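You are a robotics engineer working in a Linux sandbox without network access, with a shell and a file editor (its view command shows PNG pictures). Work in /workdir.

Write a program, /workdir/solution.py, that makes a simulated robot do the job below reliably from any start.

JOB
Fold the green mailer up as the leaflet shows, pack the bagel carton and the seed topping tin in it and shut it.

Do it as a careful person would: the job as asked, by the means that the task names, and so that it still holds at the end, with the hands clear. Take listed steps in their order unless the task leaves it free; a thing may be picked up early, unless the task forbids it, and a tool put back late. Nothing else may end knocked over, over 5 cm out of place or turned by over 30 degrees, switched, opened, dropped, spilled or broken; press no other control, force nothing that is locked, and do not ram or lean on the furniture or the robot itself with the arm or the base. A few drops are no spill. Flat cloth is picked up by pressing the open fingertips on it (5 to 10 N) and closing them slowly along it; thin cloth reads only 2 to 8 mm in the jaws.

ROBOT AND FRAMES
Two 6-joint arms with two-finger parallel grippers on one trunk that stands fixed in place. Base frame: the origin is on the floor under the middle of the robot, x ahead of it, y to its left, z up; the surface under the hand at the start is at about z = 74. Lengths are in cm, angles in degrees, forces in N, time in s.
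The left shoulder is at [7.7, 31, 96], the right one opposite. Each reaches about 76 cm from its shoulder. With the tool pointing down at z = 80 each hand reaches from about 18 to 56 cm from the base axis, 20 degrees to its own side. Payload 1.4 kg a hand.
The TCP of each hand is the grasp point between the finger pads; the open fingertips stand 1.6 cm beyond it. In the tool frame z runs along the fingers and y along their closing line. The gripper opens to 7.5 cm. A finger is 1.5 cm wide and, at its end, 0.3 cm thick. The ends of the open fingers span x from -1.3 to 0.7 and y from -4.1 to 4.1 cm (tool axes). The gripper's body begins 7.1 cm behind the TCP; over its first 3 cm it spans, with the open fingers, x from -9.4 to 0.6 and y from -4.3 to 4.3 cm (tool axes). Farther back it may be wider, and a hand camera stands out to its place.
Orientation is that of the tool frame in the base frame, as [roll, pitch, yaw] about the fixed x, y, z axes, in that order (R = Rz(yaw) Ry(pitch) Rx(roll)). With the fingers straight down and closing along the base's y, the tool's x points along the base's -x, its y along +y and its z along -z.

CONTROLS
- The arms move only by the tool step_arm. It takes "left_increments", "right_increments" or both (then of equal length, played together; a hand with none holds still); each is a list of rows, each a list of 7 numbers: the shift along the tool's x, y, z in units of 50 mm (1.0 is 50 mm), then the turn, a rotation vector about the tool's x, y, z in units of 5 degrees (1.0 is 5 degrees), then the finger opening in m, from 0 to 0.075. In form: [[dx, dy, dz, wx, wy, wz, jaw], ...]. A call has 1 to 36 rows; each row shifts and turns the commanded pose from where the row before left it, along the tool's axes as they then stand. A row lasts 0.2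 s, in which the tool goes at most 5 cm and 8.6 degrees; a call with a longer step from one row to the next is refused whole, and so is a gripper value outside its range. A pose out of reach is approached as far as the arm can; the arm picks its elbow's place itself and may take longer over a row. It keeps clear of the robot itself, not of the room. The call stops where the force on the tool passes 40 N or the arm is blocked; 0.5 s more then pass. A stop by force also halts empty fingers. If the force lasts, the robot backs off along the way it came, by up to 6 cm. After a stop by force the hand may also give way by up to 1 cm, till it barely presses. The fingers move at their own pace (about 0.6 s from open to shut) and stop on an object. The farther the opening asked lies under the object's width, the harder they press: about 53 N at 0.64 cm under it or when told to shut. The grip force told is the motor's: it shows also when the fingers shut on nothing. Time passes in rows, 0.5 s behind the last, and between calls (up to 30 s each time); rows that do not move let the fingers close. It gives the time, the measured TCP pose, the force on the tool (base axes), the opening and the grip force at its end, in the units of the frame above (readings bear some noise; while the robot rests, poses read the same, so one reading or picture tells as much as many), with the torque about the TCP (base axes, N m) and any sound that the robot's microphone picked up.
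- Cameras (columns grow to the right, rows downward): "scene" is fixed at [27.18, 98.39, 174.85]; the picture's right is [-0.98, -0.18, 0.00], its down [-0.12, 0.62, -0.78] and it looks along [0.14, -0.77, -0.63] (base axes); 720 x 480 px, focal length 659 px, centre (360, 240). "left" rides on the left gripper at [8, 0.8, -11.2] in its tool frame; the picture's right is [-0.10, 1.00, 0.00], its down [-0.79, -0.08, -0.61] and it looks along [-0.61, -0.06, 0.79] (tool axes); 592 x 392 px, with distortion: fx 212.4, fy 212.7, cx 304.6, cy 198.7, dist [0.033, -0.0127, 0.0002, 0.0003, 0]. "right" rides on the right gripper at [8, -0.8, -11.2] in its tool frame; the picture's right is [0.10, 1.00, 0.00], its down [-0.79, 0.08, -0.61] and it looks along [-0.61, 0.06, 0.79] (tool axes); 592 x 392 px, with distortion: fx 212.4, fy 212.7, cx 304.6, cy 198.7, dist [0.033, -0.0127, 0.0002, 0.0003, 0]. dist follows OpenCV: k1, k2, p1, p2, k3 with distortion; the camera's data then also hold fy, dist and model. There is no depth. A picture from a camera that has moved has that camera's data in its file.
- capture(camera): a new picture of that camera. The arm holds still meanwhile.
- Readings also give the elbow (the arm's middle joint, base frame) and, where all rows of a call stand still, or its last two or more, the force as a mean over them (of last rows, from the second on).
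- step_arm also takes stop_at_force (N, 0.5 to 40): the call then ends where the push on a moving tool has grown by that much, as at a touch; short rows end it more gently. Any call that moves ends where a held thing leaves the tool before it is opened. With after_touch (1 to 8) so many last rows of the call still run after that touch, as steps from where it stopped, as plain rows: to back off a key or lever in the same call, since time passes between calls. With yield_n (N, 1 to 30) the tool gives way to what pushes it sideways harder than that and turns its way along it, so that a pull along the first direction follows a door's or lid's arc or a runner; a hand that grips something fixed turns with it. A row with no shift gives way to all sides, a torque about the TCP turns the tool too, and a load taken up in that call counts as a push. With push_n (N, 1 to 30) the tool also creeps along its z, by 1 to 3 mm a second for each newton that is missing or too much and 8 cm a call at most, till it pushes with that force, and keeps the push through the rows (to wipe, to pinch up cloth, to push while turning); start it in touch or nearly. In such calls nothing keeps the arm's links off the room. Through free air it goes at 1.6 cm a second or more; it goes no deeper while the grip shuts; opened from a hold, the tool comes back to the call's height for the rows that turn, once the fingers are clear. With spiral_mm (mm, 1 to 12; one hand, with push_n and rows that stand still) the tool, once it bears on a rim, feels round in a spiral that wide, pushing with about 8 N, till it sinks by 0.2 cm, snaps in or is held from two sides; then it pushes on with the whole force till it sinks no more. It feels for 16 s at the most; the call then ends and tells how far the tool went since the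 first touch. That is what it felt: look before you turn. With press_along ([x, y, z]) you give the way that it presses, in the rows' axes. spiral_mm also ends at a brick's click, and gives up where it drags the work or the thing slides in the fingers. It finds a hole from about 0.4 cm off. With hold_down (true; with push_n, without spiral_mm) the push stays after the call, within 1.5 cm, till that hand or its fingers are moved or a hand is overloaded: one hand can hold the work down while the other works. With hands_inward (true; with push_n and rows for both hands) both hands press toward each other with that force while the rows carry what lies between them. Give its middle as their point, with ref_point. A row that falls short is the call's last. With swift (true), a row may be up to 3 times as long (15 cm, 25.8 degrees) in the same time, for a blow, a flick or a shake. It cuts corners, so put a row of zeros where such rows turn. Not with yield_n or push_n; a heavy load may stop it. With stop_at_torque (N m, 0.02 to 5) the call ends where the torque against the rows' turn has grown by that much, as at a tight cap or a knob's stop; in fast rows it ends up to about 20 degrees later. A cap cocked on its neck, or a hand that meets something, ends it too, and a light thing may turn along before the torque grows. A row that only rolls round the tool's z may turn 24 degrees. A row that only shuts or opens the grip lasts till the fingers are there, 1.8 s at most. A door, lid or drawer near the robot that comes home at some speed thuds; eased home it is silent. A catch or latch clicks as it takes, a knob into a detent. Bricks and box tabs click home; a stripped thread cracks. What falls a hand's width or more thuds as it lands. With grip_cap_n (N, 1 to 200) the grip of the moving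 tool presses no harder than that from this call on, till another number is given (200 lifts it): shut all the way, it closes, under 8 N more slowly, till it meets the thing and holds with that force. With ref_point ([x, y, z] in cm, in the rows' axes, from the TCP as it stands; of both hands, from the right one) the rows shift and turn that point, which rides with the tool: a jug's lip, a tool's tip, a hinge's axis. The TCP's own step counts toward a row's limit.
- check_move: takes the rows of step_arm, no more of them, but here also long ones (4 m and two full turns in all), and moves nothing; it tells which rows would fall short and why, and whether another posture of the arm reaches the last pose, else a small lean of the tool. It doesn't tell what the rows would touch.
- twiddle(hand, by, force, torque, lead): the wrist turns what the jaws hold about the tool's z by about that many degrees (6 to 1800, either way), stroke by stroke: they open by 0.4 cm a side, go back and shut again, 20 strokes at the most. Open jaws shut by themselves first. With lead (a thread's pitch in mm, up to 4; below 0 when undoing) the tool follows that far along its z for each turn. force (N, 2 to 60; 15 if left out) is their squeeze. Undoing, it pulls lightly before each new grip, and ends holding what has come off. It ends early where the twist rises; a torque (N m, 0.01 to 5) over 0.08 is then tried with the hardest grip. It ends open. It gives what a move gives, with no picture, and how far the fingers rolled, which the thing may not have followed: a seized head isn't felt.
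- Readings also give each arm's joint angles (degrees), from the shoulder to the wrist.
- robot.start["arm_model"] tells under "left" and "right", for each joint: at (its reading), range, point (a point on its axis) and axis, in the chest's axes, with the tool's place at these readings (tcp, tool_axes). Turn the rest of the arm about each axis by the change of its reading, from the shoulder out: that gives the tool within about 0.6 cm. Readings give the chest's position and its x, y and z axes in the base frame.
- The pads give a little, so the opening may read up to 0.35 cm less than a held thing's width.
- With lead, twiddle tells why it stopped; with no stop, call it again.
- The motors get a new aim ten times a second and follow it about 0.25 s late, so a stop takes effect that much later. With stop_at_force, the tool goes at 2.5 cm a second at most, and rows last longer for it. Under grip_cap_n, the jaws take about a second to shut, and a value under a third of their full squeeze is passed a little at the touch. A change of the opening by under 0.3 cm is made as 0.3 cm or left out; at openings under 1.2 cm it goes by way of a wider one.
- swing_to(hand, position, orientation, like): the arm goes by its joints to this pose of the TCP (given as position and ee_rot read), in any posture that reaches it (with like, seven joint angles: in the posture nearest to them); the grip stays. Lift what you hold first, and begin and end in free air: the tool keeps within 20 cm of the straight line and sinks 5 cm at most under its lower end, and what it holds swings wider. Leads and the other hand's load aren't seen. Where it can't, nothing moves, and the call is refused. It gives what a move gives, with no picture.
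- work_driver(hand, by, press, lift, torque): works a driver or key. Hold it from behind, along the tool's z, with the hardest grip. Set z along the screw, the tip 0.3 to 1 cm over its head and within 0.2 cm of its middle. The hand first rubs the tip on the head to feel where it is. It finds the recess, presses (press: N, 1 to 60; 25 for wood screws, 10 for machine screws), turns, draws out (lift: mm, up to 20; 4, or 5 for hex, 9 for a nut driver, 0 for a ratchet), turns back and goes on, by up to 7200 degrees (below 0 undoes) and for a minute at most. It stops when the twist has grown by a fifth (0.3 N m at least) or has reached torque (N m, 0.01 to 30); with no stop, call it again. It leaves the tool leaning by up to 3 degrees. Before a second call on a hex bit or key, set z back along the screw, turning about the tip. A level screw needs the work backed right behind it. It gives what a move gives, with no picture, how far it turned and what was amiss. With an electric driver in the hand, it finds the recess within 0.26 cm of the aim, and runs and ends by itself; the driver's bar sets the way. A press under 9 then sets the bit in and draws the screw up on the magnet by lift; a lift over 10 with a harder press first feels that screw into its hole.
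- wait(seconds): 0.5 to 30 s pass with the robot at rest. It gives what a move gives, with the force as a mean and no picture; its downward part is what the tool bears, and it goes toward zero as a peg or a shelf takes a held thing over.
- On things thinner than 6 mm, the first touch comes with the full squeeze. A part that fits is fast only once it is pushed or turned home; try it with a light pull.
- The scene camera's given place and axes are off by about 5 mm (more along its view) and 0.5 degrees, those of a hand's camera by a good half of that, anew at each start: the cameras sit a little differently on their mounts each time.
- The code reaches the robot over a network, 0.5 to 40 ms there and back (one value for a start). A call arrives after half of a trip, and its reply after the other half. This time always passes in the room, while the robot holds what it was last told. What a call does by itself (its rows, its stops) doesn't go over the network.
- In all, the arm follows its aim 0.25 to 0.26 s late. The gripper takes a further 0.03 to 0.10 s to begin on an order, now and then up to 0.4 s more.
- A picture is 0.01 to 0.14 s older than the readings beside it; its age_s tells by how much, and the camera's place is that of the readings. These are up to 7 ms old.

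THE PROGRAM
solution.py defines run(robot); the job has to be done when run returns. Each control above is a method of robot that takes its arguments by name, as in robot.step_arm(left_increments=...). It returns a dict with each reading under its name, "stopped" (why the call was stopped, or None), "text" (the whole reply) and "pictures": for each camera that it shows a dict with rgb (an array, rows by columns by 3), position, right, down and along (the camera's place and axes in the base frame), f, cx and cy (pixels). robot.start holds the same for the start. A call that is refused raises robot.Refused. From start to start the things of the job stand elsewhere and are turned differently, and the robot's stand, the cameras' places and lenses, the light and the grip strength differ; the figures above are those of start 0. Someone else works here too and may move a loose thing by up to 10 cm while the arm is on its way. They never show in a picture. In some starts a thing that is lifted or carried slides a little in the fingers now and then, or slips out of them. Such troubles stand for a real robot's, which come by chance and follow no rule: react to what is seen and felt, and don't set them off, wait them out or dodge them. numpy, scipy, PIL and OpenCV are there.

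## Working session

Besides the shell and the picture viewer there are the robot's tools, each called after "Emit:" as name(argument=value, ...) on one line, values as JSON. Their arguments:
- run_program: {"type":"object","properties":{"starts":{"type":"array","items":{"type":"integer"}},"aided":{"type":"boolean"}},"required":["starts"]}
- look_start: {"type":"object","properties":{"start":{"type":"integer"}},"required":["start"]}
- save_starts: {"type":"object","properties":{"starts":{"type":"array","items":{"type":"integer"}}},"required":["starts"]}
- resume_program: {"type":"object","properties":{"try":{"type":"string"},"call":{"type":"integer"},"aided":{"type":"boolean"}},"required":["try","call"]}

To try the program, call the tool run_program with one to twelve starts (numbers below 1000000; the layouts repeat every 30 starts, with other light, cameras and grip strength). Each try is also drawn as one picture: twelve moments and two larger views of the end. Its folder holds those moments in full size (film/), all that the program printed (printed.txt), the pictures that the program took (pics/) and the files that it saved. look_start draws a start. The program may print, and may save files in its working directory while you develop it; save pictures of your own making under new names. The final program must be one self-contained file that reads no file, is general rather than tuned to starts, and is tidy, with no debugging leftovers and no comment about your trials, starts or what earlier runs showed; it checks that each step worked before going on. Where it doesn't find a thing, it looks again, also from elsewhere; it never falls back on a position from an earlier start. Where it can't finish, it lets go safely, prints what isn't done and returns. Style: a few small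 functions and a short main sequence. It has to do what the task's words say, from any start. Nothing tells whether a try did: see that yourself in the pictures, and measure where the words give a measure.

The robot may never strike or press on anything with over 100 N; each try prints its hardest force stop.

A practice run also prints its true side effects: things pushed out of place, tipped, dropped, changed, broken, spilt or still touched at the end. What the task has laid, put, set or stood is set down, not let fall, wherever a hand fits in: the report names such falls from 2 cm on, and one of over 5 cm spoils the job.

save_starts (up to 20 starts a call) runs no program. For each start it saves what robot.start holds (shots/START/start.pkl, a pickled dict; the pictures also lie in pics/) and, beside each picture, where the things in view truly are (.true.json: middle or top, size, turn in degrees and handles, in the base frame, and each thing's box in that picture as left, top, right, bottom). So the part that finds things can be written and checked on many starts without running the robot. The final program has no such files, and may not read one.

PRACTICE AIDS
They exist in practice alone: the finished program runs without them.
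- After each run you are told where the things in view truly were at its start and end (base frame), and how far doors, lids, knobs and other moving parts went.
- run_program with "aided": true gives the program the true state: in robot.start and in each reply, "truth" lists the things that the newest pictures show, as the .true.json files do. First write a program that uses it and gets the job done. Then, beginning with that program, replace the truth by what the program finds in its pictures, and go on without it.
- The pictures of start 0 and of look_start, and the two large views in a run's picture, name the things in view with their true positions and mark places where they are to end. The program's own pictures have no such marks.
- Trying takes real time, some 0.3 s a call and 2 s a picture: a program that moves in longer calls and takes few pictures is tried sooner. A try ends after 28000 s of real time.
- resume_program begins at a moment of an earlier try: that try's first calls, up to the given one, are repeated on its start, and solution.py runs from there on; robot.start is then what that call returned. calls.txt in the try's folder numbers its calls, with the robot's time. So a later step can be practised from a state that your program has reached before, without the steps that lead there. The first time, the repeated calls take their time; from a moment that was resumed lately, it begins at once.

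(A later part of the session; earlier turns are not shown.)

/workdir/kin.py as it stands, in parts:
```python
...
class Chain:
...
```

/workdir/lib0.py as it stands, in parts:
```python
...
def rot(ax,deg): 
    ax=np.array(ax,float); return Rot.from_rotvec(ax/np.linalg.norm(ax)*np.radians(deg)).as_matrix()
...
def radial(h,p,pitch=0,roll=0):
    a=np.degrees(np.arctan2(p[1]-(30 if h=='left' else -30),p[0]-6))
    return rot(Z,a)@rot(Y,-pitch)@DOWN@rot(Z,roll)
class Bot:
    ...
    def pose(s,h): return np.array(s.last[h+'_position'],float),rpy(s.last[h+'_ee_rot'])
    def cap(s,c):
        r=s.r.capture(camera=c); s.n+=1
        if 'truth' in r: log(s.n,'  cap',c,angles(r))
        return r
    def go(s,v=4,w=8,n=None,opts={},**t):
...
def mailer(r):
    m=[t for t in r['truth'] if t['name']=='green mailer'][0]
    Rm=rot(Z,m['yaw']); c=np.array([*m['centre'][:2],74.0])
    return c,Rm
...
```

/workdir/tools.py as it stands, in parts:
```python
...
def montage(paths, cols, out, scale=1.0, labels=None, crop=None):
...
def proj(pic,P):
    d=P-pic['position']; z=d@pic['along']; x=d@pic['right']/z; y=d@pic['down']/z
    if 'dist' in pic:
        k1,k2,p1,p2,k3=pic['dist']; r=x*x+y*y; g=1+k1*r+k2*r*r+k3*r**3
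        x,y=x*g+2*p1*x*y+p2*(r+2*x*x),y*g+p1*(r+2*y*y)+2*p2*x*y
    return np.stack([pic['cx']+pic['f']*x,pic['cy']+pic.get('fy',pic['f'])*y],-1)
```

```bash
cd /workdir; cat > last.sh <<'EOF'
#!/bin/bash
ls -d /workdir/runs/* | sort | tail -${1:-1} | head -1
EOF
chmod +x last.sh; d=$(./last.sh); cut -c1-200 $d/log.txt; python3 -c "
from tools import *
fs=sorted(glob.glob('$d/pics/*.png'))[3:]
montage(fs,4,'tmp/m.png',0.7,[f[-13:-4] for f in fs])"
```

```text
1 t=3.1 left cmd [37.35 -2.77 83.57] err [-0.1  -0.12  0.23] [-0.6 -0.1  0.5] F [-6.1, 8.5, -0.2] jaw 0.0 q [46. 41. 81. 42. 90.  1.] None
1 t=3.1 right cmd [ 37.2  -29.72  85.55] err [-0.63 -0.2   0.04] [-0.4  0.7  0.3] F [-2.2, -0.8, 0.5] jaw 7.5 q [-15.  31. 102.  58.  57. -17.] None
      M[37.5, -7.0, 74.1] -91.0 tilt 0
2   cap left M[37.5, -7.0, 74.1] -91.0 tilt 0
3   cap right M[37.5, -7.0, 74.1] -91.0 tilt 0
4 t=4.1 left cmd [37.35 -2.77 77.57] err [ 0.11 -0.38  0.67] [-0.7 -0.   0.4] F [-0.4, 0.4, 2.3] jaw 0.0 q [46. 46. 85. 33. 90.  1.] None
4 t=4.1 right cmd [ 37.2  -29.72  79.55] err [ 0.08 -0.29  0.28] [-0.7 -0.5  0.4] F [-2.1, 0.6, 3.9] jaw 7.5 q [-15.  38. 105.  46.  57. -17.] None
      M[37.5, -7.0, 74.1] -91.0 tilt 0
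5 t=4.8 left cmd [37.35 -2.77 76.57] err [ 0.03 -0.32  0.64] [-0.6  0.1  0.3] F [-0.8, 0.1, 3.4] jaw 0.0 q [46. 47. 86. 32. 90.  1.] None
5 t=4.8 right cmd [ 37.2  -29.72  78.55] err [ 0.1  -0.27  0.38] [-0.7 -0.4  0.4] F [-0.2, -0.6, 2.7] jaw 7.5 q [-15.  39. 105.  45.  57. -17.] None
      M[37.5, -7.0, 74.1] -91.0 tilt 0
6 t=5.5 left cmd [37.35 -2.77 76.07] err [ 0.06 -0.39  0.71] [-0.6 -0.1  0.4] F [-0.6, -0.3, 2.2] jaw 0.0 q [46. 48. 86. 31. 90.  0.] None
6 t=5.5 right cmd [ 37.2  -29.72  78.05] err [ 0.16 -0.29  0.34] [-0.7 -0.5  0.4] F [0.5, -1.1, 1.2] jaw 7.5 q [-15.  40. 105.  44.  57. -17.] None
      M[37.5, -7.0, 74.1] -91.0 tilt 0
7 t=6.2 left cmd [37.35 -2.77 75.57] err [ 0.1  -0.31  0.79] [-0.6 -0.1  0.4] F [-0.9, 1.1, 3.5] jaw 0.0 q [46. 48. 86. 30. 90.  0.] None
7 t=6.2 right cmd [ 37.2  -29.72  77.55] err [ 0.22 -0.29  0.32] [-0.7 -0.4  0.4] F [0.2, -1.1, 2.3] jaw 7.5 q [-15.  41. 105.  43.  57. -17.] None
      M[37.5, -7.0, 74.1] -91.0 tilt 0
8 t=7.0 left cmd [37.35 -2.77 75.07] err [ 0.1  -0.32  1.26] [-0.6 -0.1  0.4] F [0.7, -0.8, 5.8] jaw 0.0 q [46. 48. 86. 30. 90.  0.] None
8 t=7.0 right cmd [ 37.2  -29.72  77.05] err [ 0.24 -0.3   0.69] [-0.7 -0.4  0.4] F [0.3, -1.4, 4.9] jaw 7.49 q [-15.  41. 105.  43.  57. -17.] None
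      M[37.5, -7.0, 74.1] -91.0 tilt 0
9 t=7.7 left cmd [37.35 -2.77 74.57] err [ 0.12 -0.33  1.73] [-0.6 -0.1  0.4] F [-0.1, 0.7, 7.4] jaw 0.0 q [46. 48. 86. 30. 90.  0.] None
9 t=7.7 right cmd [ 37.2  -29.72  77.05] err [ 0.23 -0.3   0.69] [-0.7 -0.4  0.3] F [0.7, -1.4, 4.0] jaw 7.49 q [-15.  41. 105.  43.  57. -17.] None
      M[37.5, -7.0, 74.1] -91.0 tilt 0
10 t=8.4 left cmd [37.35 -2.77 74.07] err [ 0.09 -0.35  2.18] [-0.6 -0.1  0.3] F [-0.6, 1.5, 10.3] jaw 0.0 q [46. 49. 86. 30. 90.  0.] None
10 t=8.4 right cmd [ 37.2  -29.72  77.05] err [ 0.24 -0.3   0.69] [-0.7 -0.4  0.3] F [1.1, -1.5, 4.7] jaw 7.49 q [-15.  41. 105.  43.  57. -17.] None
      M[37.5, -7.0, 74.1] -91.0 tilt 0
11   cap right M[37.5, -7.0, 74.1] -91.0 tilt 0
12 t=9.1 right cmd [ 37.22 -28.72  77.05] err [ 0.33 -1.2   0.65] [-1.3 -0.2 -0.7] F [5.2, -10.1, 4.6] jaw 7.5 q [-15.  41. 105.  42.  57. -15.] None
      M[37.5, -7.0, 74.1] -91.0 tilt 0
13 t=9.8 right cmd [ 37.24 -27.72  77.05] err [ 0.47 -1.55  0.56] [-2.5 -0.4 -0.5] F [-0.2, -6.0, 5.2] jaw 7.5 q [-13.  40. 106.  40.  58. -14.] None
      M[37.5, -7.0, 74.1] -91.0 tilt 0
14 t=10.5 right cmd [ 37.25 -27.22  77.05] err [ 0.52 -1.66  0.54] [-2.7 -0.6 -0.4] F [2.5, -7.4, 3.9] jaw 7.5 q [-12.  40. 107.  40.  58. -13.] None
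      M[37.5, -7.0, 74.1] -91.0 tilt 0
15 t=11.3 right cmd [ 37.26 -26.72  77.05] err [ 0.58 -1.87  0.51] [-2.8 -0.6 -0.6] F [1.9, -8.4, 5.9] jaw 7.5 q [-12.  40. 107.  39.  58. -12.] None
      M[37.5, -7.0, 74.1] -91.0 tilt 0
16 t=12.0 right cmd [ 37.26 -26.22  77.05] err [ 0.68 -1.93  0.49] [-3.2 -0.8 -0.5] F [1.3, -6.7, 5.5] jaw 7.5 q [-11.  40. 107.  38.  58. -11.] None
      M[37.5, -7.0, 74.1] -91.0 tilt 0
17   cap right M[37.5, -7.0, 74.1] -91.0 tilt 0
18 t=12.7 right cmd [ 37.26 -26.22  77.55] err [ 0.3  -0.59  0.07] [-1.7 -0.5  0.6] F [1.9, -2.4, 1.8] jaw 7.5 q [-10.  40. 108.  38.  57. -11.] None
      M[37.5, -7.0, 74.1] -91.0 tilt 0
19 t=13.4 right cmd [ 37.26 -26.22  78.05] err [ 0.27 -0.59 -0.41] [-1.7 -0.4  0.6] F [2.6, -2.5, -0.3] jaw 7.5 q [-10.  40. 108.  38.  57. -11.] None
      M[37.5, -7.0, 74.1] -91.0 tilt 0
20 t=14.1 right cmd [ 37.26 -26.22  78.55] err [ 0.19 -0.51 -0.69] [-1.4 -0.3  0.6] F [4.7, -2.0, -3.3] jaw 7.5 q [-10.  39. 108.  38.  57. -11.] None
      M[37.5, -7.0, 74.1] -91.0 tilt 0
21 t=14.8 right cmd [ 37.26 -26.22  79.05] err [ 0.01 -0.39 -0.65] [-1.   0.2  0.5] F [-0.1, -1.0, -2.4] jaw 7.5 q [-10.  38. 108.  40.  56. -11.] None
      M[37.5, -7.0, 74.1] -91.0 tilt 0
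22 t=15.6 right cmd [ 37.27 -25.72  79.55] err [ 0.15 -0.45 -0.58] [-0.8 -0.1  0.3] F [1.9, -2.2, -1.7] jaw 7.5 q [ -9.  38. 108.  40.  56. -10.] None
      M[37.5, -7.0, 74.1] -91.0 tilt 0
23 t=16.3 right cmd [ 37.29 -24.72  79.55] err [-0.22 -0.36 -0.44] [-0.6  0.9  0.3] F [4.9, -2.3, -1.7] jaw 7.5 q [ -7.  37. 109.  39.  56.  -8.] None
      M[37.5, -7.0, 74.1] -91.0 tilt 0
24 t=17.0 right cmd [ 37.31 -23.72  79.55] err [-0.31 -0.36 -0.46] [-0.6  1.1  0.3] F [0.5, -1.1, -0.9] jaw 7.5 q [ -6.  37. 110.  38.  56.  -6.] None
      M[37.5, -7.0, 74.1] -91.0 tilt 0
25   cap right M[37.5, -7.0, 74.1] -91.0 tilt 0
26   cap left M[37.5, -7.0, 74.1] -91.0 tilt 0
27 t=17.9 right cmd [ 37.2  -29.72  78.55] err [0.22 0.1  0.14] [ 0.1 -0.3 -0.2] F [-4.7, 3.6, 0.9] jaw 7.5 q [-15.  40. 105.  44.  56. -16.] None
      M[37.5, -7.0, 74.1] -91.0 tilt 0
28   cap right M[37.5, -7.0, 74.1] -91.0 tilt 0
```

View /workdir/tmp/m.png

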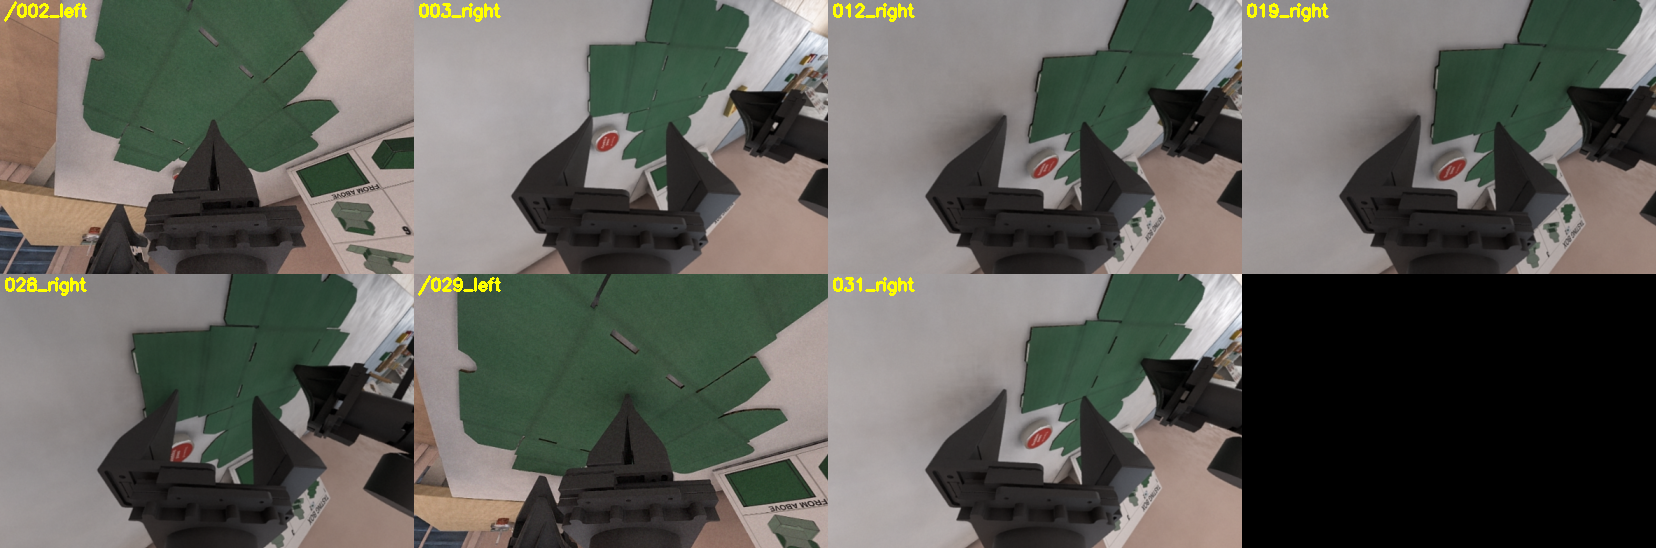

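```bash
cd /workdir; cat lib0.py > solution.py; cat >> solution.py <<'EOF'
def run(robot):
    b=Bot(robot); c,Rm=mailer(robot.start); rng=np.random.default_rng(1); D=[]
    exec(open('/dev/null').read())
    for h,o in (('right','left'),('left','right')):
        sg=1 if h=='left' else -1
        park=[25,-sg*45,92]
        b.go(**{o:(park,radial(o,park,10),0)})
        for k in range(16):
            p=np.array([rng.uniform(32,44),sg*rng.uniform(0,18)+c[1]*0.5,rng.uniform(82,92)])
            R=radial(h,p,rng.uniform(10,40),0)@rot(Z,rng.uniform(-80,80))@rot(X,rng.uniform(-20,20))
            b.go(**{h:(p,R,0 if k%3 else 7.5)})
            r=b.cap(h); pic=r['pictures'][h]
            D.append(dict(h=h,pic=pic,q=b.last[h+'_joint angles'],pose=b.pose(h),cmd=b.cmd[h],F=b.last[h+'_force'],jaw=b.last[h+'_grip_width']))
    pickle.dump(dict(D=D,c=c,Rm=Rm,truth=robot.start['truth'],start={k:v for k,v in robot.start.items()},scene=b.cap('scene')['pictures']['scene']),open('cal.pkl','wb'))
EOF
sed -i '/dev\/null/d' solution.py
```

```text
(no output)
```

Emit:
run_program(starts=[1,21,4], aided=true)

```text
start 1: the program ran to its end; ended at 72 s after 67 calls; force stops 0; side effects: none; picture: runs/006_start1/film.png
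truly, at the start (base frame, cm): green mailer middle [37.5, -7.0, 74.1], turned -91.0 degrees; bagel carton middle [49.2, 28.5, 75.1], turned 33.0 degrees; green mailer inside top [37.9, -7.0, 74.3], turned -91.0 degrees; seed topping tin middle [47.7, -26.5, 74.8], turned -11.0 degrees; green mailer right inner wall middle [37.3, -26.4, 74.1], turned to 0.0 degrees (shut 90.0, open 0.0); green mailer right wall top middle [37.3, -23.0, 74.1], turned to 0.0 degrees (shut 90.0, open 0.0); green mailer right front ear middle [28.7, -18.4, 74.1], turned to -0.0 degrees (shut 90.0, open 0.0); green mailer left inner wall middle [37.7, 12.4, 74.1], turned to 0.0 degrees (shut 90.0, open 0.0); green mailer right outer wall middle [37.3, -19.5, 74.1], turned to -0.0 degrees (shut 90.0, open 0.0); green mailer left wall top middle [37.7, 9.0, 74.1], turned to 0.0 degrees (shut 90.0, open 0.0); green mailer right back ear middle [46.0, -18.6, 74.1], turned to 0.0 degrees (shut 90.0, open 0.0)
truly, at the end (base frame, cm): green mailer middle [37.5, -7.0, 74.1], turned -91.0 degrees; bagel carton middle [49.2, 28.5, 75.1], turned 33.0 degrees; green mailer inside top [37.9, -7.0, 74.3], turned -91.0 degrees; seed topping tin middle [47.7, -26.5, 74.8], turned -11.0 degrees; green mailer left back ear middle [46.3, 4.4, 74.1], turned to 0.0 degrees (shut 90.0, open 0.0); green mailer left outer wall middle [37.6, 5.5, 74.1], turned to -0.0 degrees (shut 90.0, open 0.0); green mailer back wall middle [46.3, -7.1, 74.1], turned to -0.0 degrees (shut 90.0, open 0.0); green mailer left wall top middle [37.7, 9.0, 74.1], turned to 0.0 degrees (shut 90.0, open 0.0); green mailer left lid wing middle [55.1, 3.3, 74.1], turned to 0.0 degrees (shut 90.0, open 0.0); green mailer left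 inner wall middle [37.7, 12.4, 74.1], turned to 0.0 degrees (shut 90.0, open 0.0); green mailer lid middle [54.9, -7.2, 74.1], turned to -0.0 degrees (shut 90.0, open 0.0); green mailer left front ear middle [29.0, 4.6, 74.1], turned to -0.0 degrees (shut 90.0, open 0.0); green mailer front wall middle [28.7, -6.9, 74.1], turned to 0.0 degrees (shut 90.0, open 0.0); green mailer right back ear middle [46.0, -18.6, 74.1], turned to 0.0 degrees (shut 90.0, open 0.0); green mailer tuck flap middle [63.2, -7.3, 74.1], turned to -0.0 degrees (shut 90.0, open 0.0); green mailer right lid wing middle [54.9, -17.7, 74.1], turned to 0.0 degrees (shut 90.0, open 0.0)
truly, parts that move: green mailer right inner wall turns from 90 (shut) to 0 (open) degrees: 0 at the start, 0 to 0 on the way, 0 at the end; green mailer right wall top turns from 90 (shut) to 0 (open) degrees: 0 at the start, 0 to 0 on the way, 0 at the end; green mailer right front ear turns from 90 (shut) to 0 (open) degrees: -0 at the start, -0 to -0 on the way, -0 at the end; green mailer left inner wall turns from 90 (shut) to 0 (open) degrees: 0 at the start, 0 to 0 on the way, 0 at the end; green mailer right outer wall turns from 90 (shut) to 0 (open) degrees: -0 at the start, -0 to -0 on the way, -0 at the end; green mailer left wall top turns from 90 (shut) to 0 (open) degrees: 0 at the start, 0 to 0 on the way, 0 at the end; green mailer right back ear turns from 90 (shut) to 0 (open) degrees: 0 at the start, 0 to 0 on the way, 0 at the end; green mailer left front ear turns from 90 (shut) to 0 (open) degrees: -0 at the start, -0 to -0 on the way, -0 at the end

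start 21: the program ran to its end; ended at 73 s after 67 calls; force stops 0; side effects: none; picture: runs/006_start21/film.png
truly, at the start (base frame, cm): green mailer middle [36.9, 1.4, 74.1], turned -62.0 degrees; bagel carton middle [38.1, 30.0, 75.1], turned -174.0 degrees; green mailer inside top [37.2, 1.6, 74.3], turned -62.0 degrees; seed topping tin middle [36.8, -31.8, 74.8], turned 65.0 degrees; green mailer right front ear middle [34.6, -12.8, 74.1], turned to -0.0 degrees (shut 90.0, open 0.0); green mailer front wall middle [29.1, -2.7, 74.1], turned to 0.0 degrees (shut 90.0, open 0.0); green mailer right outer wall middle [42.7, -9.7, 74.1], turned to -0.0 degrees (shut 90.0, open 0.0); green mailer right wall top middle [44.3, -12.8, 74.1], turned to 0.0 degrees (shut 90.0, open 0.0); green mailer left outer wall middle [31.0, 12.4, 74.1], turned to -0.0 degrees (shut 90.0, open 0.0); green mailer left wall top middle [29.4, 15.5, 74.1], turned to 0.0 degrees (shut 90.0, open 0.0); green mailer right inner wall middle [45.9, -15.8, 74.1], turned to 0.0 degrees (shut 90.0, open 0.0); green mailer left inner wall middle [27.8, 18.5, 74.1], turned to 0.0 degrees (shut 90.0, open 0.0); green mailer left front ear middle [23.8, 7.5, 74.1], turned to -0.0 degrees (shut 90.0, open 0.0); green mailer left back ear middle [39.2, 15.6, 74.1], turned to 0.0 degrees (shut 90.0, open 0.0); green mailer right back ear middle [49.9, -4.8, 74.1], turned to 0.0 degrees (shut 90.0, open 0.0); green mailer back wall middle [44.7, 5.5, 74.1], turned to -0.0 degrees (shut 90.0, open 0.0)
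truly, at the end (base frame, cm): green mailer middle [36.9, 1.4, 74.1], turned -62.0 degrees; bagel carton middle [38.1, 30.0, 75.1], turned -174.0 degrees; green mailer inside top [37.2, 1.6, 74.3], turned -62.0 degrees; seed topping tin middle [36.8, -31.8, 74.8], turned 65.0 degrees; green mailer back wall middle [44.7, 5.5, 74.1], turned to -0.0 degrees (shut 90.0, open 0.0); green mailer lid middle [52.3, 9.5, 74.1], turned to -0.0 degrees (shut 90.0, open 0.0); green mailer left back ear middle [39.2, 15.6, 74.1], turned to 0.0 degrees (shut 90.0, open 0.0); green mailer right back ear middle [49.9, -4.8, 74.1], turned to 0.0 degrees (shut 90.0, open 0.0); green mailer left lid wing middle [47.4, 18.8, 74.1], turned to 0.0 degrees (shut 90.0, open 0.0); green mailer right lid wing middle [57.2, 0.2, 74.1], turned to 0.0 degrees (shut 90.0, open 0.0); green mailer left outer wall middle [31.0, 12.4, 74.1], turned to -0.0 degrees (shut 90.0, open 0.0); green mailer right outer wall middle [42.7, -9.7, 74.1], turned to -0.0 degrees (shut 90.0, open 0.0); green mailer front wall middle [29.1, -2.7, 74.1], turned to 0.0 degrees (shut 90.0, open 0.0); green mailer tuck flap middle [59.6, 13.4, 74.1], turned to -0.0 degrees (shut 90.0, open 0.0); green mailer left wall top middle [29.4, 15.5, 74.1], turned to 0.0 degrees (shut 90.0, open 0.0); green mailer right wall top middle [44.3, -12.8, 74.1], turned to 0.0 degrees (shut 90.0, open 0.0)
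truly, parts that move: green mailer right front ear turns from 90 (shut) to 0 (open) degrees: -0 at the start, -0 to -0 on the way, -0 at the end; green mailer front wall turns from 90 (shut) to 0 (open) degrees: 0 at the start, 0 to 0 on the way, 0 at the end; green mailer right outer wall turns from 90 (shut) to 0 (open) degrees: -0 at the start, -0 to -0 on the way, -0 at the end; green mailer right wall top turns from 90 (shut) to 0 (open) degrees: 0 at the start, 0 to 0 on the way, 0 at the end; green mailer left outer wall turns from 90 (shut) to 0 (open) degrees: -0 at the start, -0 to -0 on the way, -0 at the end; green mailer left wall top turns from 90 (shut) to 0 (open) degrees: 0 at the start, 0 to 0 on the way, 0 at the end; green mailer right inner wall turns from 90 (shut) to 0 (open) degrees: 0 at the start, 0 to 0 on the way, 0 at the end; green mailer left inner wall turns from 90 (shut) to 0 (open) degrees: 0 at the start, 0 to 0 on the way, 0 at the end

start 4: the program ran to its end; ended at 72 s after 67 calls; force stops 0; side effects: none; picture: runs/006_start4/film.png
truly, at the start (base frame, cm): green mailer middle [43.9, -7.9, 74.1], turned -110.0 degrees; bagel carton middle [47.8, 22.9, 75.1], turned -54.0 degrees; green mailer inside top [44.3, -8.0, 74.3], turned -110.0 degrees; seed topping tin middle [49.8, -30.1, 74.8], turned 113.0 degrees; green mailer right inner wall middle [37.4, -26.2, 74.1], turned to 0.0 degrees (shut 90.0, open 0.0); green mailer right wall top middle [38.6, -23.0, 74.1], turned to 0.0 degrees (shut 90.0, open 0.0); green mailer right outer wall middle [39.7, -19.7, 74.1], turned to -0.0 degrees (shut 90.0, open 0.0); green mailer left front ear middle [39.7, 5.8, 74.1], turned to -0.0 degrees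 (shut 90.0, open 0.0); green mailer right front ear middle [31.9, -15.8, 74.1], turned to -0.0 degrees (shut 90.0, open 0.0)
truly, at the end (base frame, cm): green mailer middle [43.9, -7.9, 74.1], turned -110.0 degrees; bagel carton middle [47.8, 22.9, 75.1], turned -54.0 degrees; green mailer inside top [44.3, -8.0, 74.3], turned -110.0 degrees; seed topping tin middle [49.8, -30.1, 74.8], turned 113.0 degrees; green mailer left outer wall middle [48.2, 3.9, 74.1], turned to -0.0 degrees (shut 90.0, open 0.0); green mailer left front ear middle [39.7, 5.8, 74.1], turned to -0.0 degrees (shut 90.0, open 0.0); green mailer left wall top middle [49.3, 7.1, 74.1], turned to 0.0 degrees (shut 90.0, open 0.0); green mailer front wall middle [35.7, -5.0, 74.1], turned to 0.0 degrees (shut 90.0, open 0.0); green mailer left inner wall middle [50.5, 10.4, 74.1], turned to 0.0 degrees (shut 90.0, open 0.0); green mailer left back ear middle [56.0, 0.0, 74.1], turned to 0.0 degrees (shut 90.0, open 0.0); green mailer back wall middle [52.3, -10.9, 74.1], turned to -0.0 degrees (shut 90.0, open 0.0); green mailer left lid wing middle [63.9, -3.9, 74.1], turned to 0.0 degrees (shut 90.0, open 0.0); green mailer right front ear middle [31.9, -15.8, 74.1], turned to -0.0 degrees (shut 90.0, open 0.0); green mailer right outer wall middle [39.7, -19.7, 74.1], turned to -0.0 degrees (shut 90.0, open 0.0); green mailer lid middle [60.4, -13.8, 74.1], turned to -0.0 degrees (shut 90.0, open 0.0); green mailer right back ear middle [48.2, -21.6, 74.1], turned to 0.0 degrees (shut 90.0, open 0.0)
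truly, parts that move: green mailer right inner wall turns from 90 (shut) to 0 (open) degrees: 0 at the start, 0 to 0 on the way, 0 at the end; green mailer right wall top turns from 90 (shut) to 0 (open) degrees: 0 at the start, 0 to 0 on the way, 0 at the end; green mailer right outer wall turns from 90 (shut) to 0 (open) degrees: -0 at the start, -0 to -0 on the way, -0 at the end; green mailer left front ear turns from 90 (shut) to 0 (open) degrees: -0 at the start, -0 to -0 on the way, -0 at the end; green mailer right front ear turns from 90 (shut) to 0 (open) degrees: -0 at the start, -0 to -0 on the way, -0 at the end; green mailer right back ear turns from 90 (shut) to 0 (open) degrees: 0 at the start, 0 to 0 on the way, 0 at the end; green mailer front wall turns from 90 (shut) to 0 (open) degrees: 0 at the start, 0 to 0 on the way, 0 at the end; green mailer back wall turns from 90 (shut) to 0 (open) degrees: -0 at the start, -0 to -0 on the way, -0 at the end
```

```bash
cd /workdir; cat > vis0.py <<'EOF'
import numpy as np, cv2
from scipy.spatial.transform import Rotation as Rot
from scipy.ndimage import map_coordinates
from tools import proj
TH=0.3
half=[(0,-10.9),(0.75,-11.2),(1.05,-11.95),(9.0,-11.95),(9.0,-11.7),(11.8,-11.55),(14.25,-10.25),(14.25,-6.4),(13.9,-5.9),(15.63,-5.75),(15.63,-5.4),(22.45,-5.1),(22.45,5.1),(15.63,5.4),(15.63,5.75),(13.9,5.9),(14.25,6.4),(14.25,10.25),(11.8,11.55),(9.0,11.75),(8.4,12.2),(9.5,12.55),(10.7,13.2),(11.8,14.2),(12.8,15.5),(13.65,17.0),(13.65,20.25),(8.22,22.25),(8.22,22.93),(7.8,22.93),(7.8,26.6),(7.65,27.37),(7.21,28.01),(6.57,28.45),(5.8,28.6)]
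OUT=np.array(half+[(-u,v) for u,v in half[:0:-1]])
def samples(poly,step=0.5,minlen=0.9):
    P=[];N=[];I=[]
    for i,(a,b) in enumerate(zip(poly,np.roll(poly,-1,0))):
        L=np.linalg.norm(b-a)
        if L<minlen: continue
        n=max(1,int((L-0.5)/step)); t=(np.arange(n)+0.5)/n*(L-0.5)+0.25; d=(b-a)/L
        P.append(a+t[:,None]*d); N.append(np.tile([d[1],-d[0]],(n,1))); I+= [i]*n
    return np.vstack(P),np.vstack(N),np.array(I)
SP,SN,SI=samples(OUT)
def greenness(rgb):
    f=cv2.GaussianBlur(rgb.astype(np.float32),(0,0),0.8)
    return (f[...,1]-0.6*f[...,0]-0.4*f[...,2])/(f.sum(-1)+30)
def moved(pic,x):
    R=Rot.from_rotvec(x[3:]).as_matrix()
    return {**pic,'position':pic['position']+x[:3],**{k:R@pic[k] for k in('right','down','along')}}
def edges(pic,G,L,P,N,rad):
    q=proj(pic,P); n=proj(pic,P+0.05*np.cross([0,0,1],N))-q; n=np.c_[n[:,1],-n[:,0]]; n/=np.linalg.norm(n,axis=1)[:,None]+1e-9
    n*=np.sign(((proj(pic,P+0.05*N)-q)*n).sum(1))[:,None]
    s=np.arange(-rad-4,rad+4.01,0.5); xy=q[:,None]+s[None,:,None]*n[:,None]
    g=map_coordinates(G,[xy[...,1],xy[...,0]],order=1,cval=np.nan); l=map_coordinates(L,[xy[...,1],xy[...,0]],order=1,cval=np.nan)
    k=8; c=slice(k,-k)
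    gi=g[:,:-2*k]; go=g[:,2*k:]; li=l[:,:-2*k]; lo=l[:,2*k:]
    d=(l[:,k+2:-k+2]-l[:,k-2:-k-2])
    sc=np.where((gi>0.06)&(go<0.04)&(lo>1.5*li),d/(lo+1),0); sc=np.nan_to_num(sc)
    sc*=1-0.3*np.abs(s[c])/rad
    j=sc.argmax(1); r=np.arange(len(j)); ok=(sc[r,j]>0.12)&(j>0)&(j<sc.shape[1]-1)&((P-pic['position'])@pic['along']>3)
    j=j.clip(1,sc.shape[1]-2); a,b,cc=d[r,j-1],d[r,j],d[r,j+1]
    off=s[c][j]+0.5*np.clip(np.nan_to_num(0.5*(a-cc)/(a-2*b+cc-1e-6)),-1,1)
    return ok,q+off[:,None]*n,n
def pnp(pic,c,Rm,x0=None,ret=False):
    G=greenness(pic['rgb']); L=cv2.GaussianBlur(pic['rgb'][...,0].astype(np.float32),(0,0),0.6)
    x=np.zeros(6) if x0 is None else x0.copy()
    P0=c+np.c_[SP,0*SP[:,0]]@Rm.T; N=np.c_[SN,0*SP[:,0]]@Rm.T
    for rad in [30,20,12,8,4,3,3]:
        pc=moved(pic,x); P=P0.copy(); P[:,2]+=TH*(((pc['position']-P)*N).sum(1)<0)
        ok,t,n=edges(pc,G,L,P,N,rad)
        f=lambda x:((proj(moved(pic,x),P[ok])-t[ok])*n[ok]).sum(1)
        for _ in range(4):
            r=f(x); J=np.array([(f(x+1e-4*e)-r)/1e-4 for e in np.eye(6)]).T
            w=1/(1+(r/(rad/5))**2); pr=np.array([1,1,1,400,400,400])*(rad/5)**2
            H=J.T@(J*w[:,None])+np.diag(pr)
            x=x-np.linalg.solve(H,J.T@(w*r)+pr*x)
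    r=f(x)
    return dict(x=x,n=ok.sum(),rms=np.median(np.abs(r)),H=H,ok=ok,r=r,t=t,P=P,nn=n)
EOF
cat > tmp/cal1.py <<'EOF'
import sys; sys.path.insert(0,'/workdir')
from tools import *; from vis0 import *
np.set_printoptions(precision=2,suppress=True,linewidth=200)
ims=[];RES={}
for s in [1,21,4]:
    C=pickle.load(open(f'runs/006_start{s}/cal.pkl','rb'))
    for d in C['D']:
        pic=d['pic']; f=pnp(pic,C['c'],C['Rm']); x=f['x']; d['fit']=f
        p,R=d['pose']; pt=pic['position']+x[:3]+Rot.from_rotvec(x[3:]).apply(p-pic['position'])
        if s==1: print(d['h'],np.delete(d['q'],2).round(0),f['n'],'%.2f'%f['rms'],'cam',x[:3],'rot',np.degrees(x[3:]).round(1),'tcp',pt-p)
        im=pic['rgb'][...,::-1].copy()
        for q in proj(moved(pic,x),f['P'])[f['ok']]: cv2.circle(im,tuple(np.int32(q+0.5)),1,(0,0,255),-1)
        for q in proj(pic,f['P']): 
            if abs(q).max()<1e4: cv2.circle(im,tuple(np.int32(q+0.5)),0,(255,255,0),-1)
        if s==1: ims.append(im)
    RES[s]=C
pickle.dump(RES,open('tmp/cal.pkl','wb'))
montage(ims[::5][:6],3,'tmp/m.png',0.9)
EOF
python3 tmp/cal1.py
```

```text
right [ 19.   3. 143.  -3.  89. -28.] 174 0.11 cam [-0.13 -0.1   0.46] rot [ 1.  -4.2  2. ] tcp [-0.11  0.31  1.32]
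right [24. 30. 89. 50. 91. 37.] 143 0.20 cam [-0.81 -0.4  -0.26] rot [ 1.9 -3.6  1.8] tcp [-0.22  0.23  0.38]
right [ 28.   8. 129.  24.  91. -52.] 165 0.16 cam [-0.17  0.41  0.21] rot [ 2.2 -3.3  1.6] tcp [0.06 0.87 0.82]
right [ 46.  16. 108.  40. 112.   6.] 169 0.20 cam [-0.39  0.26 -0.11] rot [ 2.5 -1.8  1.7] tcp [-0.31  0.89  0.45]
right [ 31.  15. 121.  13. 107. -45.] 145 0.16 cam [-0.4   0.32  0.32] rot [ 1.7 -2.9  2.1] tcp [-0.3   0.83  0.96]
right [ 42.  17. 110.  26. 108.  23.] 153 0.18 cam [-0.48  0.03  0.11] rot [ 1.9 -2.5  1.8] tcp [-0.37  0.58  0.78]
right [ 37.  17. 110.  46. 104.  27.] 196 0.18 cam [-0.66  0.1  -0.22] rot [ 2.5 -2.5  1.8] tcp [-0.3   0.82  0.28]
right [ 38.  17. 104.  36. 102.   6.] 159 0.16 cam [-0.41  0.08 -0.06] rot [ 2.  -2.8  1.6] tcp [-0.24  0.61  0.65]
right [ 38. -13. 149.   4. 107. -38.] 198 0.14 cam [-0.42  0.39  0.52] rot [ 1.7 -3.   2.2] tcp [-0.5   0.87  1.25]
right [ 34.   2. 128.  14.  85.  53.] 130 0.14 cam [-1.09 -0.16  0.04] rot [ 1.4 -4.2  2. ] tcp [-0.76  0.42  1.01]
right [ 33.   8. 128.   7.  80.  47.] 142 0.14 cam [-0.9  -0.18 -0.07] rot [ 1.5 -4.3  1.7] tcp [-0.63  0.32  0.93]
right [ 36. -10. 141.  12.  94. -49.] 166 0.11 cam [-0.3   0.44  0.61] rot [ 2.  -3.4  2. ] tcp [-0.34  0.84  1.31]
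right [ 30.  40.  72.  65. 106.  31.] 125 0.16 cam [-0.69 -0.23 -0.21] rot [ 2.6 -2.4  1.8] tcp [-0.26  0.51  0.17]
right [  8.  14. 115.  28.  78.  35.] 136 0.16 cam [-0.97 -0.71 -0.25] rot [ 0.6 -4.6  1.9] tcp [-0.36 -0.25  0.68]
right [ 34.  36.  74.  58.  82. -20.] 139 0.16 cam [-0.23  0.25 -0.46] rot [ 2.9 -3.5  1.4] tcp [0.05 0.8  0.35]
right [ 36.  35.  84.  52.  87. -35.] 121 0.16 cam [-0.17  0.38 -0.43] rot [ 3.1 -2.9  1.4] tcp [0.07 0.97 0.22]
left [ 44.   5. 132.  10.  96. -20.] 192 0.12 cam [0.41 0.51 0.08] rot [ 2.8  0.3 -0. ] tcp [ 0.37  0.8  -0.45]
left [ 37.  26.  91.  42. 104.  -2.] 148 0.13 cam [0.29 0.16 0.17] rot [ 2.7  0.7 -0.8] tcp [ 0.12  0.39 -0.21]
left [31. 42. 79. 42. 80. 33.] 137 0.16 cam [ 0.31  0.21 -0.14] rot [ 2.7  0.7 -0.9] tcp [ 0.14  0.48 -0.44]
left [ 45.  35.  89.  34.  92. -23.] 153 0.12 cam [0.42 0.37 0.08] rot [ 3.   0.4 -0.3] tcp [ 0.31  0.76 -0.47]
left [ 31.  18. 104.  38.  95.   9.] 154 0.12 cam [0.28 0.13 0.12] rot [ 2.6  1.  -0.8] tcp [ 0.09  0.34 -0.25]
left [ 43.  24. 106.  29.  86.  25.] 194 0.14 cam [ 0.53  0.44 -0.1 ] rot [ 3.1  0.3 -0.4] tcp [ 0.45  0.82 -0.47]
left [ 22.  22. 101.  31.  72. -20.] 195 0.12 cam [0.23 0.12 0.13] rot [ 2.5  1.  -0.3] tcp [ 0.07  0.34 -0.45]
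left [ 35.  32.  97.  36. 100.  46.] 125 0.14 cam [ 0.42  0.36 -0.13] rot [ 2.6  0.9 -0.6] tcp [ 0.3   0.63 -0.25]
left [ 38.  14. 126.   9. 108.   3.] 154 0.11 cam [0.29 0.39 0.01] rot [ 2.8  0.7 -0.1] tcp [ 0.21  0.63 -0.39]
left [ 27.  23. 121.  -7.  80.  54.] 119 0.16 cam [ 0.37  0.18 -0.45] rot [ 2.5  1.1 -0.3] tcp [ 0.25  0.34 -0.77]
left [ 31.  17. 130.  -4.  65.  10.] 191 0.13 cam [ 0.39  0.41 -0.13] rot [2.8 0.8 0.2] tcp [ 0.38  0.62 -0.73]
left [ 23.  21. 107.  29.  69.   8.] 176 0.13 cam [0.36 0.09 0.1 ] rot [ 2.5  1.  -0.6] tcp [ 0.15  0.3  -0.4 ]
left [ 34.   5. 121.  33.  96. -17.] 204 0.11 cam [0.39 0.33 0.19] rot [ 2.5  0.8 -0.3] tcp [ 0.24  0.65 -0.26]
left [ 47.  17. 132.  -2.  98. -68.] 188 0.14 cam [0.47 0.4  0.07] rot [ 2.8  0.1 -0. ] tcp [ 0.44  0.85 -0.43]
left [ 30.  22. 117.  11.  89.  72.] 140 0.16 cam [ 0.29  0.2  -0.55] rot [ 2.6  1.  -0.7] tcp [ 0.17  0.46 -0.64]
left [ 40.  30.  85.  40.  87. -46.] 186 0.15 cam [0.32 0.31 0.1 ] rot [ 2.7  0.4 -0.1] tcp [ 0.23  0.68 -0.44]
```

View /workdir/tmp/m.png

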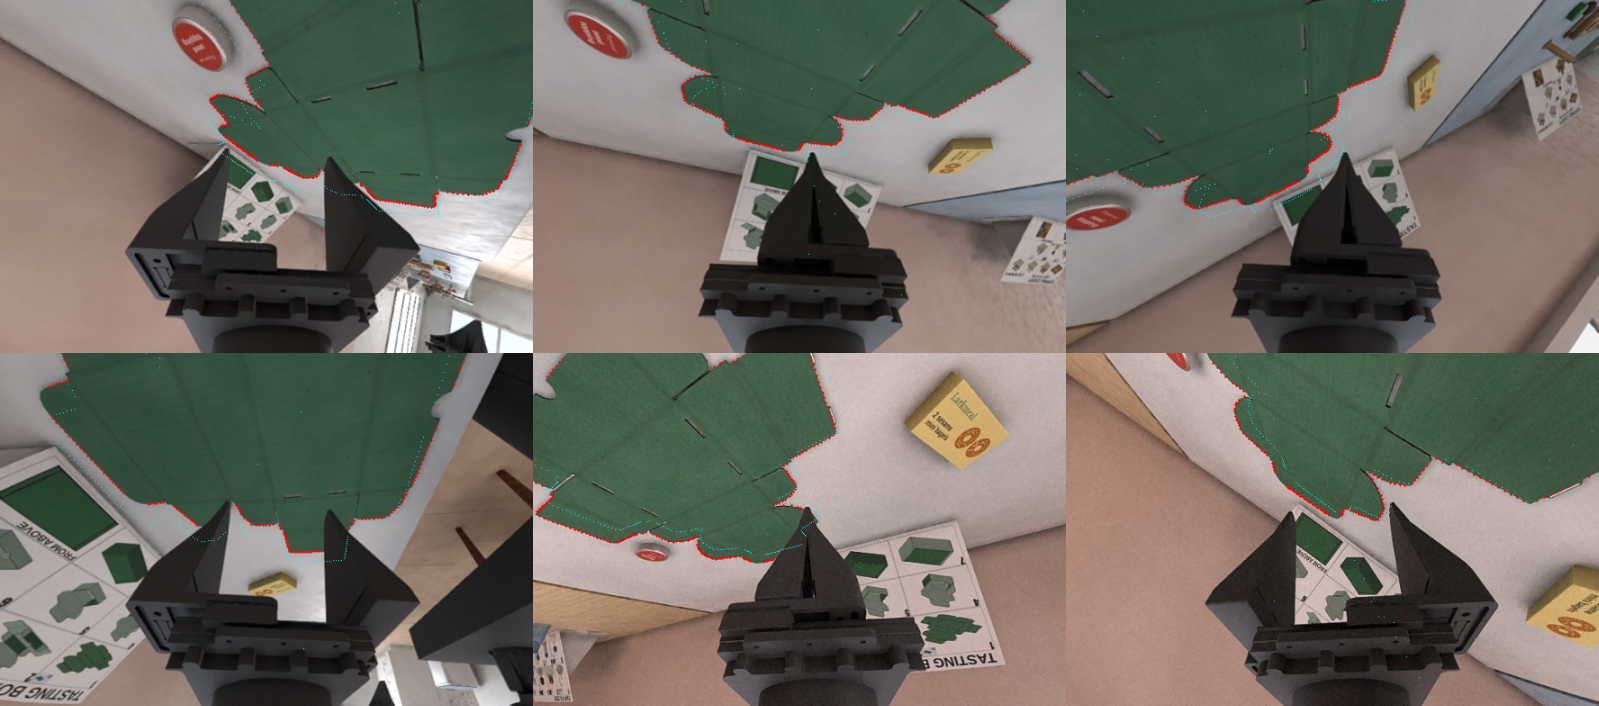

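```bash
cd /workdir; cat > tmp/cal2.py <<'EOF'
import sys; sys.path.insert(0,'/workdir')
from tools import *; from kin import *
from scipy.optimize import least_squares
np.set_printoptions(precision=2,suppress=True,linewidth=200)
RES=pickle.load(open('tmp/cal.pkl','rb'))
def torque(P,A,p,R):
    pts=[(1,(P[1]+P[2])/2,1.2),(2,(P[2]+P[3])/2,1.0),(3,(P[3]+P[4])/2,0.45),(4,P[5],0.4),(5,p+R@[-4,0,-8],0.7)]
    return np.array([sum(m*np.cross(c-P[i],[0,0,-9.81])@A[i] for k,c,m in pts if k>=i)/100 for i in range(6)])
for mode in ['off','off+cam','off+cam+sag','off+cam+sag+gain','off+cam+sag+back']:
  print(mode)
  for s,C in RES.items():
    for h in ['left','right']:
        ch=Chain(h,C['start']); D=[d for d in C['D'] if d['h']==h and d['fit']['n']>60]
        Js=[];ys=[];Ws=[];lev=[]
        prev=None
        for d in D:
            q=np.array(d['q'])[IDX]; p,R,P,A=ch.fk(q,True); cp=d['pic']['position']
            J=np.vstack([np.cross(A,cp-P).T,A.T])*np.pi/180
            cols=[J]; 
            # blank offset x,y,yaw
            cols.append(np.array([[1,0,0,0,0,0],[0,1,0,0,0,0],[*(np.cross([0,0,1],cp-C['c'])*np.pi/180),0,0,np.pi/180]]).T); sig=[2]*6+[0.05,0.05,0.3]
            if 'cam' in mode: cols.append(np.block([[R,np.zeros((3,3))],[np.zeros((3,3)),R*np.pi/180]])); sig+=[0.3]*3+[0.4]*3
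            if 'sag' in mode: cols.append((J*torque(P,A,p,R))[:,1:5]); sig+=[0.3,0.3,1,1]
            if 'gain' in mode: cols.append(J*(q-[30,25,100,30,90,0])/50); sig+=[0.5]*6
            if 'back' in mode: cols.append(J*(np.sign(q-prev) if prev is not None else 0)); sig+=[0.5]*6
            prev=q
            Js.append(np.hstack(cols)); ys.append(d['fit']['x']); lev.append(d['pose'][0]-cp)
        W=np.array([1/0.05]*3+[1/0.002]*3)
        Aa=np.vstack([J*W[:,None] for J in Js]+[np.diag(1/np.array(sig))]); bb=np.r_[np.concatenate([y*W for y in ys]),np.zeros(len(sig))]
        x=np.linalg.lstsq(Aa,bb,rcond=None)[0]
        r=np.array([y-J@x for J,y in zip(Js,ys)]); rt=r[:,:3]+np.cross(r[:,3:],lev)
        print(' ',s,h[0],'tcp rms',rt.std(0),'rot',np.degrees(r[:,3:]).std(0),'| off',x[:6],x[9:] if 'sag' in mode and 'gain' not in mode else '')
EOF
python3 tmp/cal2.py
```

```text
off
  1 l tcp rms [0.09 0.13 0.08] rot [0.15 0.1  0.23] | off [-0.02  0.6  -0.45  1.99  1.82 -0.34] 
  1 r tcp rms [0.1  0.16 0.2 ] rot [0.24 0.14 0.27] | off [ 0.71 -1.25  0.95 -3.78 -1.06 -2.69] 
  21 l tcp rms [0.1  0.09 0.07] rot [0.19 0.21 0.2 ] | off [ 0.64 -0.94  1.16 -1.78  1.42 -0.2 ] 
  21 r tcp rms [0.22 0.28 0.12] rot [0.19 0.14 0.2 ] | off [-0.78  0.5  -0.14  4.25  1.2  -2.94] 
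  4 l tcp rms [0.15 0.18 0.09] rot [0.26 0.18 0.33] | off [-0.25  1.31 -0.07 -1.   -0.46 -4.31] 
  4 r tcp rms [0.11 0.28 0.11] rot [0.23 0.32 0.25] | off [ 0.14 -0.35  0.68 -3.33 -0.67  2.2 ] 
off+cam
  1 l tcp rms [0.09 0.11 0.06] rot [0.15 0.1  0.2 ] | off [-0.2   0.63 -0.42  1.82  1.64 -0.52] 
  1 r tcp rms [0.09 0.09 0.14] rot [0.13 0.15 0.24] | off [ 0.99 -0.73  1.14 -4.18 -1.04 -2.36] 
  21 l tcp rms [0.1  0.07 0.07] rot [0.18 0.18 0.21] | off [ 0.77 -0.94  1.27 -1.8   1.5  -0.07] 
  21 r tcp rms [0.14 0.15 0.13] rot [0.1  0.14 0.16] | off [-0.85  0.98 -0.67  4.07  1.23 -3.03] 
  4 l tcp rms [0.1  0.11 0.08] rot [0.24 0.19 0.33] | off [-0.23  0.23  0.02 -0.   -0.61 -4.18] 
  4 r tcp rms [0.06 0.12 0.12] rot [0.15 0.14 0.22] | off [ 0.46 -0.69  1.18 -3.1  -0.32  2.45] 
off+cam+sag
  1 l tcp rms [0.09 0.11 0.06] rot [0.12 0.11 0.2 ] | off [-0.2   0.61 -0.14  1.67  1.62 -0.53] [-0.01 -0.14  0.01 -0.15  0.19  0.06 -0.   -0.06  0.27  0.58]
  1 r tcp rms [0.08 0.1  0.07] rot [0.14 0.17 0.25] | off [ 0.98 -2.36  1.28 -4.12 -0.97 -2.38] [-0.03 -0.28 -0.14 -0.02 -0.36  0.    0.14  0.03  0.41  0.47]
  21 l tcp rms [0.1  0.07 0.06] rot [0.15 0.16 0.21] | off [ 0.75 -1.93  1.23 -2.04  1.51 -0.09] [-0.05  0.1   0.05  0.05 -0.09 -0.04  0.09  0.04  0.42  0.43]
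  21 r tcp rms [0.13 0.15 0.08] rot [0.13 0.18 0.15] | off [-0.86  2.17 -2.06  3.97  1.15 -3.08] [ 0.4  -0.01 -0.3  -0.08  0.26 -0.08 -0.1   0.2  -0.   -0.34]
  4 l tcp rms [0.09 0.12 0.08] rot [0.2  0.18 0.32] | off [-0.24 -0.42 -0.47 -0.48 -0.63 -4.22] [-0.1   0.1   0.81 -0.17  0.02  0.14  0.05  0.11  0.75  0.64]
  4 r tcp rms [0.06 0.13 0.07] rot [0.14 0.13 0.22] | off [ 0.46 -2.13  1.89 -3.09 -0.28  2.42] [-0.38 -0.16  0.33 -0.33 -0.44  0.18  0.12 -0.09  0.45  0.45]
off+cam+sag+gain
  1 l tcp rms [0.05 0.07 0.06] rot [0.13 0.1  0.15] | off [-0.04  0.94 -1.4   1.79  1.58 -0.54] 
  1 r tcp rms [0.08 0.08 0.06] rot [0.13 0.16 0.27] | off [ 0.85 -1.08  2.19 -4.3  -1.03 -2.42] 
  21 l tcp rms [0.09 0.07 0.05] rot [0.16 0.16 0.18] | off [ 0.76 -1.64 -0.07 -1.62  1.53 -0.06] 
  21 r tcp rms [0.1  0.13 0.08] rot [0.11 0.17 0.22] | off [-0.57  1.69 -3.83  4.3   1.2  -3.06] 
  4 l tcp rms [0.06 0.09 0.08] rot [0.21 0.15 0.23] | off [-0.12  0.67 -1.44 -0.39 -0.65 -4.2 ] 
  4 r tcp rms [0.08 0.1  0.06] rot [0.14 0.12 0.23] | off [ 0.4  -1.28  3.47 -3.91 -0.32  2.39] 
off+cam+sag+back
  1 l tcp rms [0.05 0.06 0.05] rot [0.1  0.09 0.08] | off [-0.17  0.9  -0.62  1.76  1.58 -0.57] [-0.05 -0.13 -0.02 -0.18  0.12  0.06 -0.01 -0.01  0.2   0.39 -0.19 -0.03  0.02 -0.02 -0.08 -0.07]
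  1 r tcp rms [0.08 0.1  0.07] rot [0.15 0.16 0.22] | off [ 0.97 -2.22  1.46 -4.17 -0.99 -2.41] [-0.01 -0.28 -0.18 -0.   -0.35  0.    0.13 -0.02  0.41  0.47 -0.03 -0.04 -0.05 -0.02 -0.02 -0.14]
  21 l tcp rms [0.09 0.07 0.05] rot [0.15 0.15 0.16] | off [ 0.77 -1.8   0.94 -1.99  1.48 -0.11] [-0.06  0.11  0.03  0.03 -0.12 -0.03  0.09  0.08  0.39  0.41 -0.08 -0.02  0.02 -0.03 -0.02 -0.08]
  21 r tcp rms [0.11 0.11 0.08] rot [0.13 0.16 0.14] | off [-0.78  2.23 -2.29  4.1   1.19 -3.  ] [ 0.3   0.   -0.26 -0.07  0.2  -0.09 -0.1   0.24 -0.1  -0.2  -0.25  0.03  0.02 -0.04 -0.08  0.06]
  4 l tcp rms [0.06 0.06 0.07] rot [0.15 0.15 0.13] | off [-0.21 -0.05 -0.91 -0.23 -0.67 -4.25] [-0.13  0.1   0.75 -0.22 -0.04  0.12  0.04  0.15  0.49  0.47 -0.2  -0.08 -0.02 -0.11 -0.09 -0.17]
  4 r tcp rms [0.06 0.11 0.06] rot [0.14 0.12 0.14] | off [ 0.47 -1.98  1.95 -3.12 -0.28  2.42] [-0.38 -0.15  0.29 -0.31 -0.44  0.17  0.12 -0.12  0.44  0.5  -0.1  -0.06 -0.04 -0.03 -0.03 -0.15]
```

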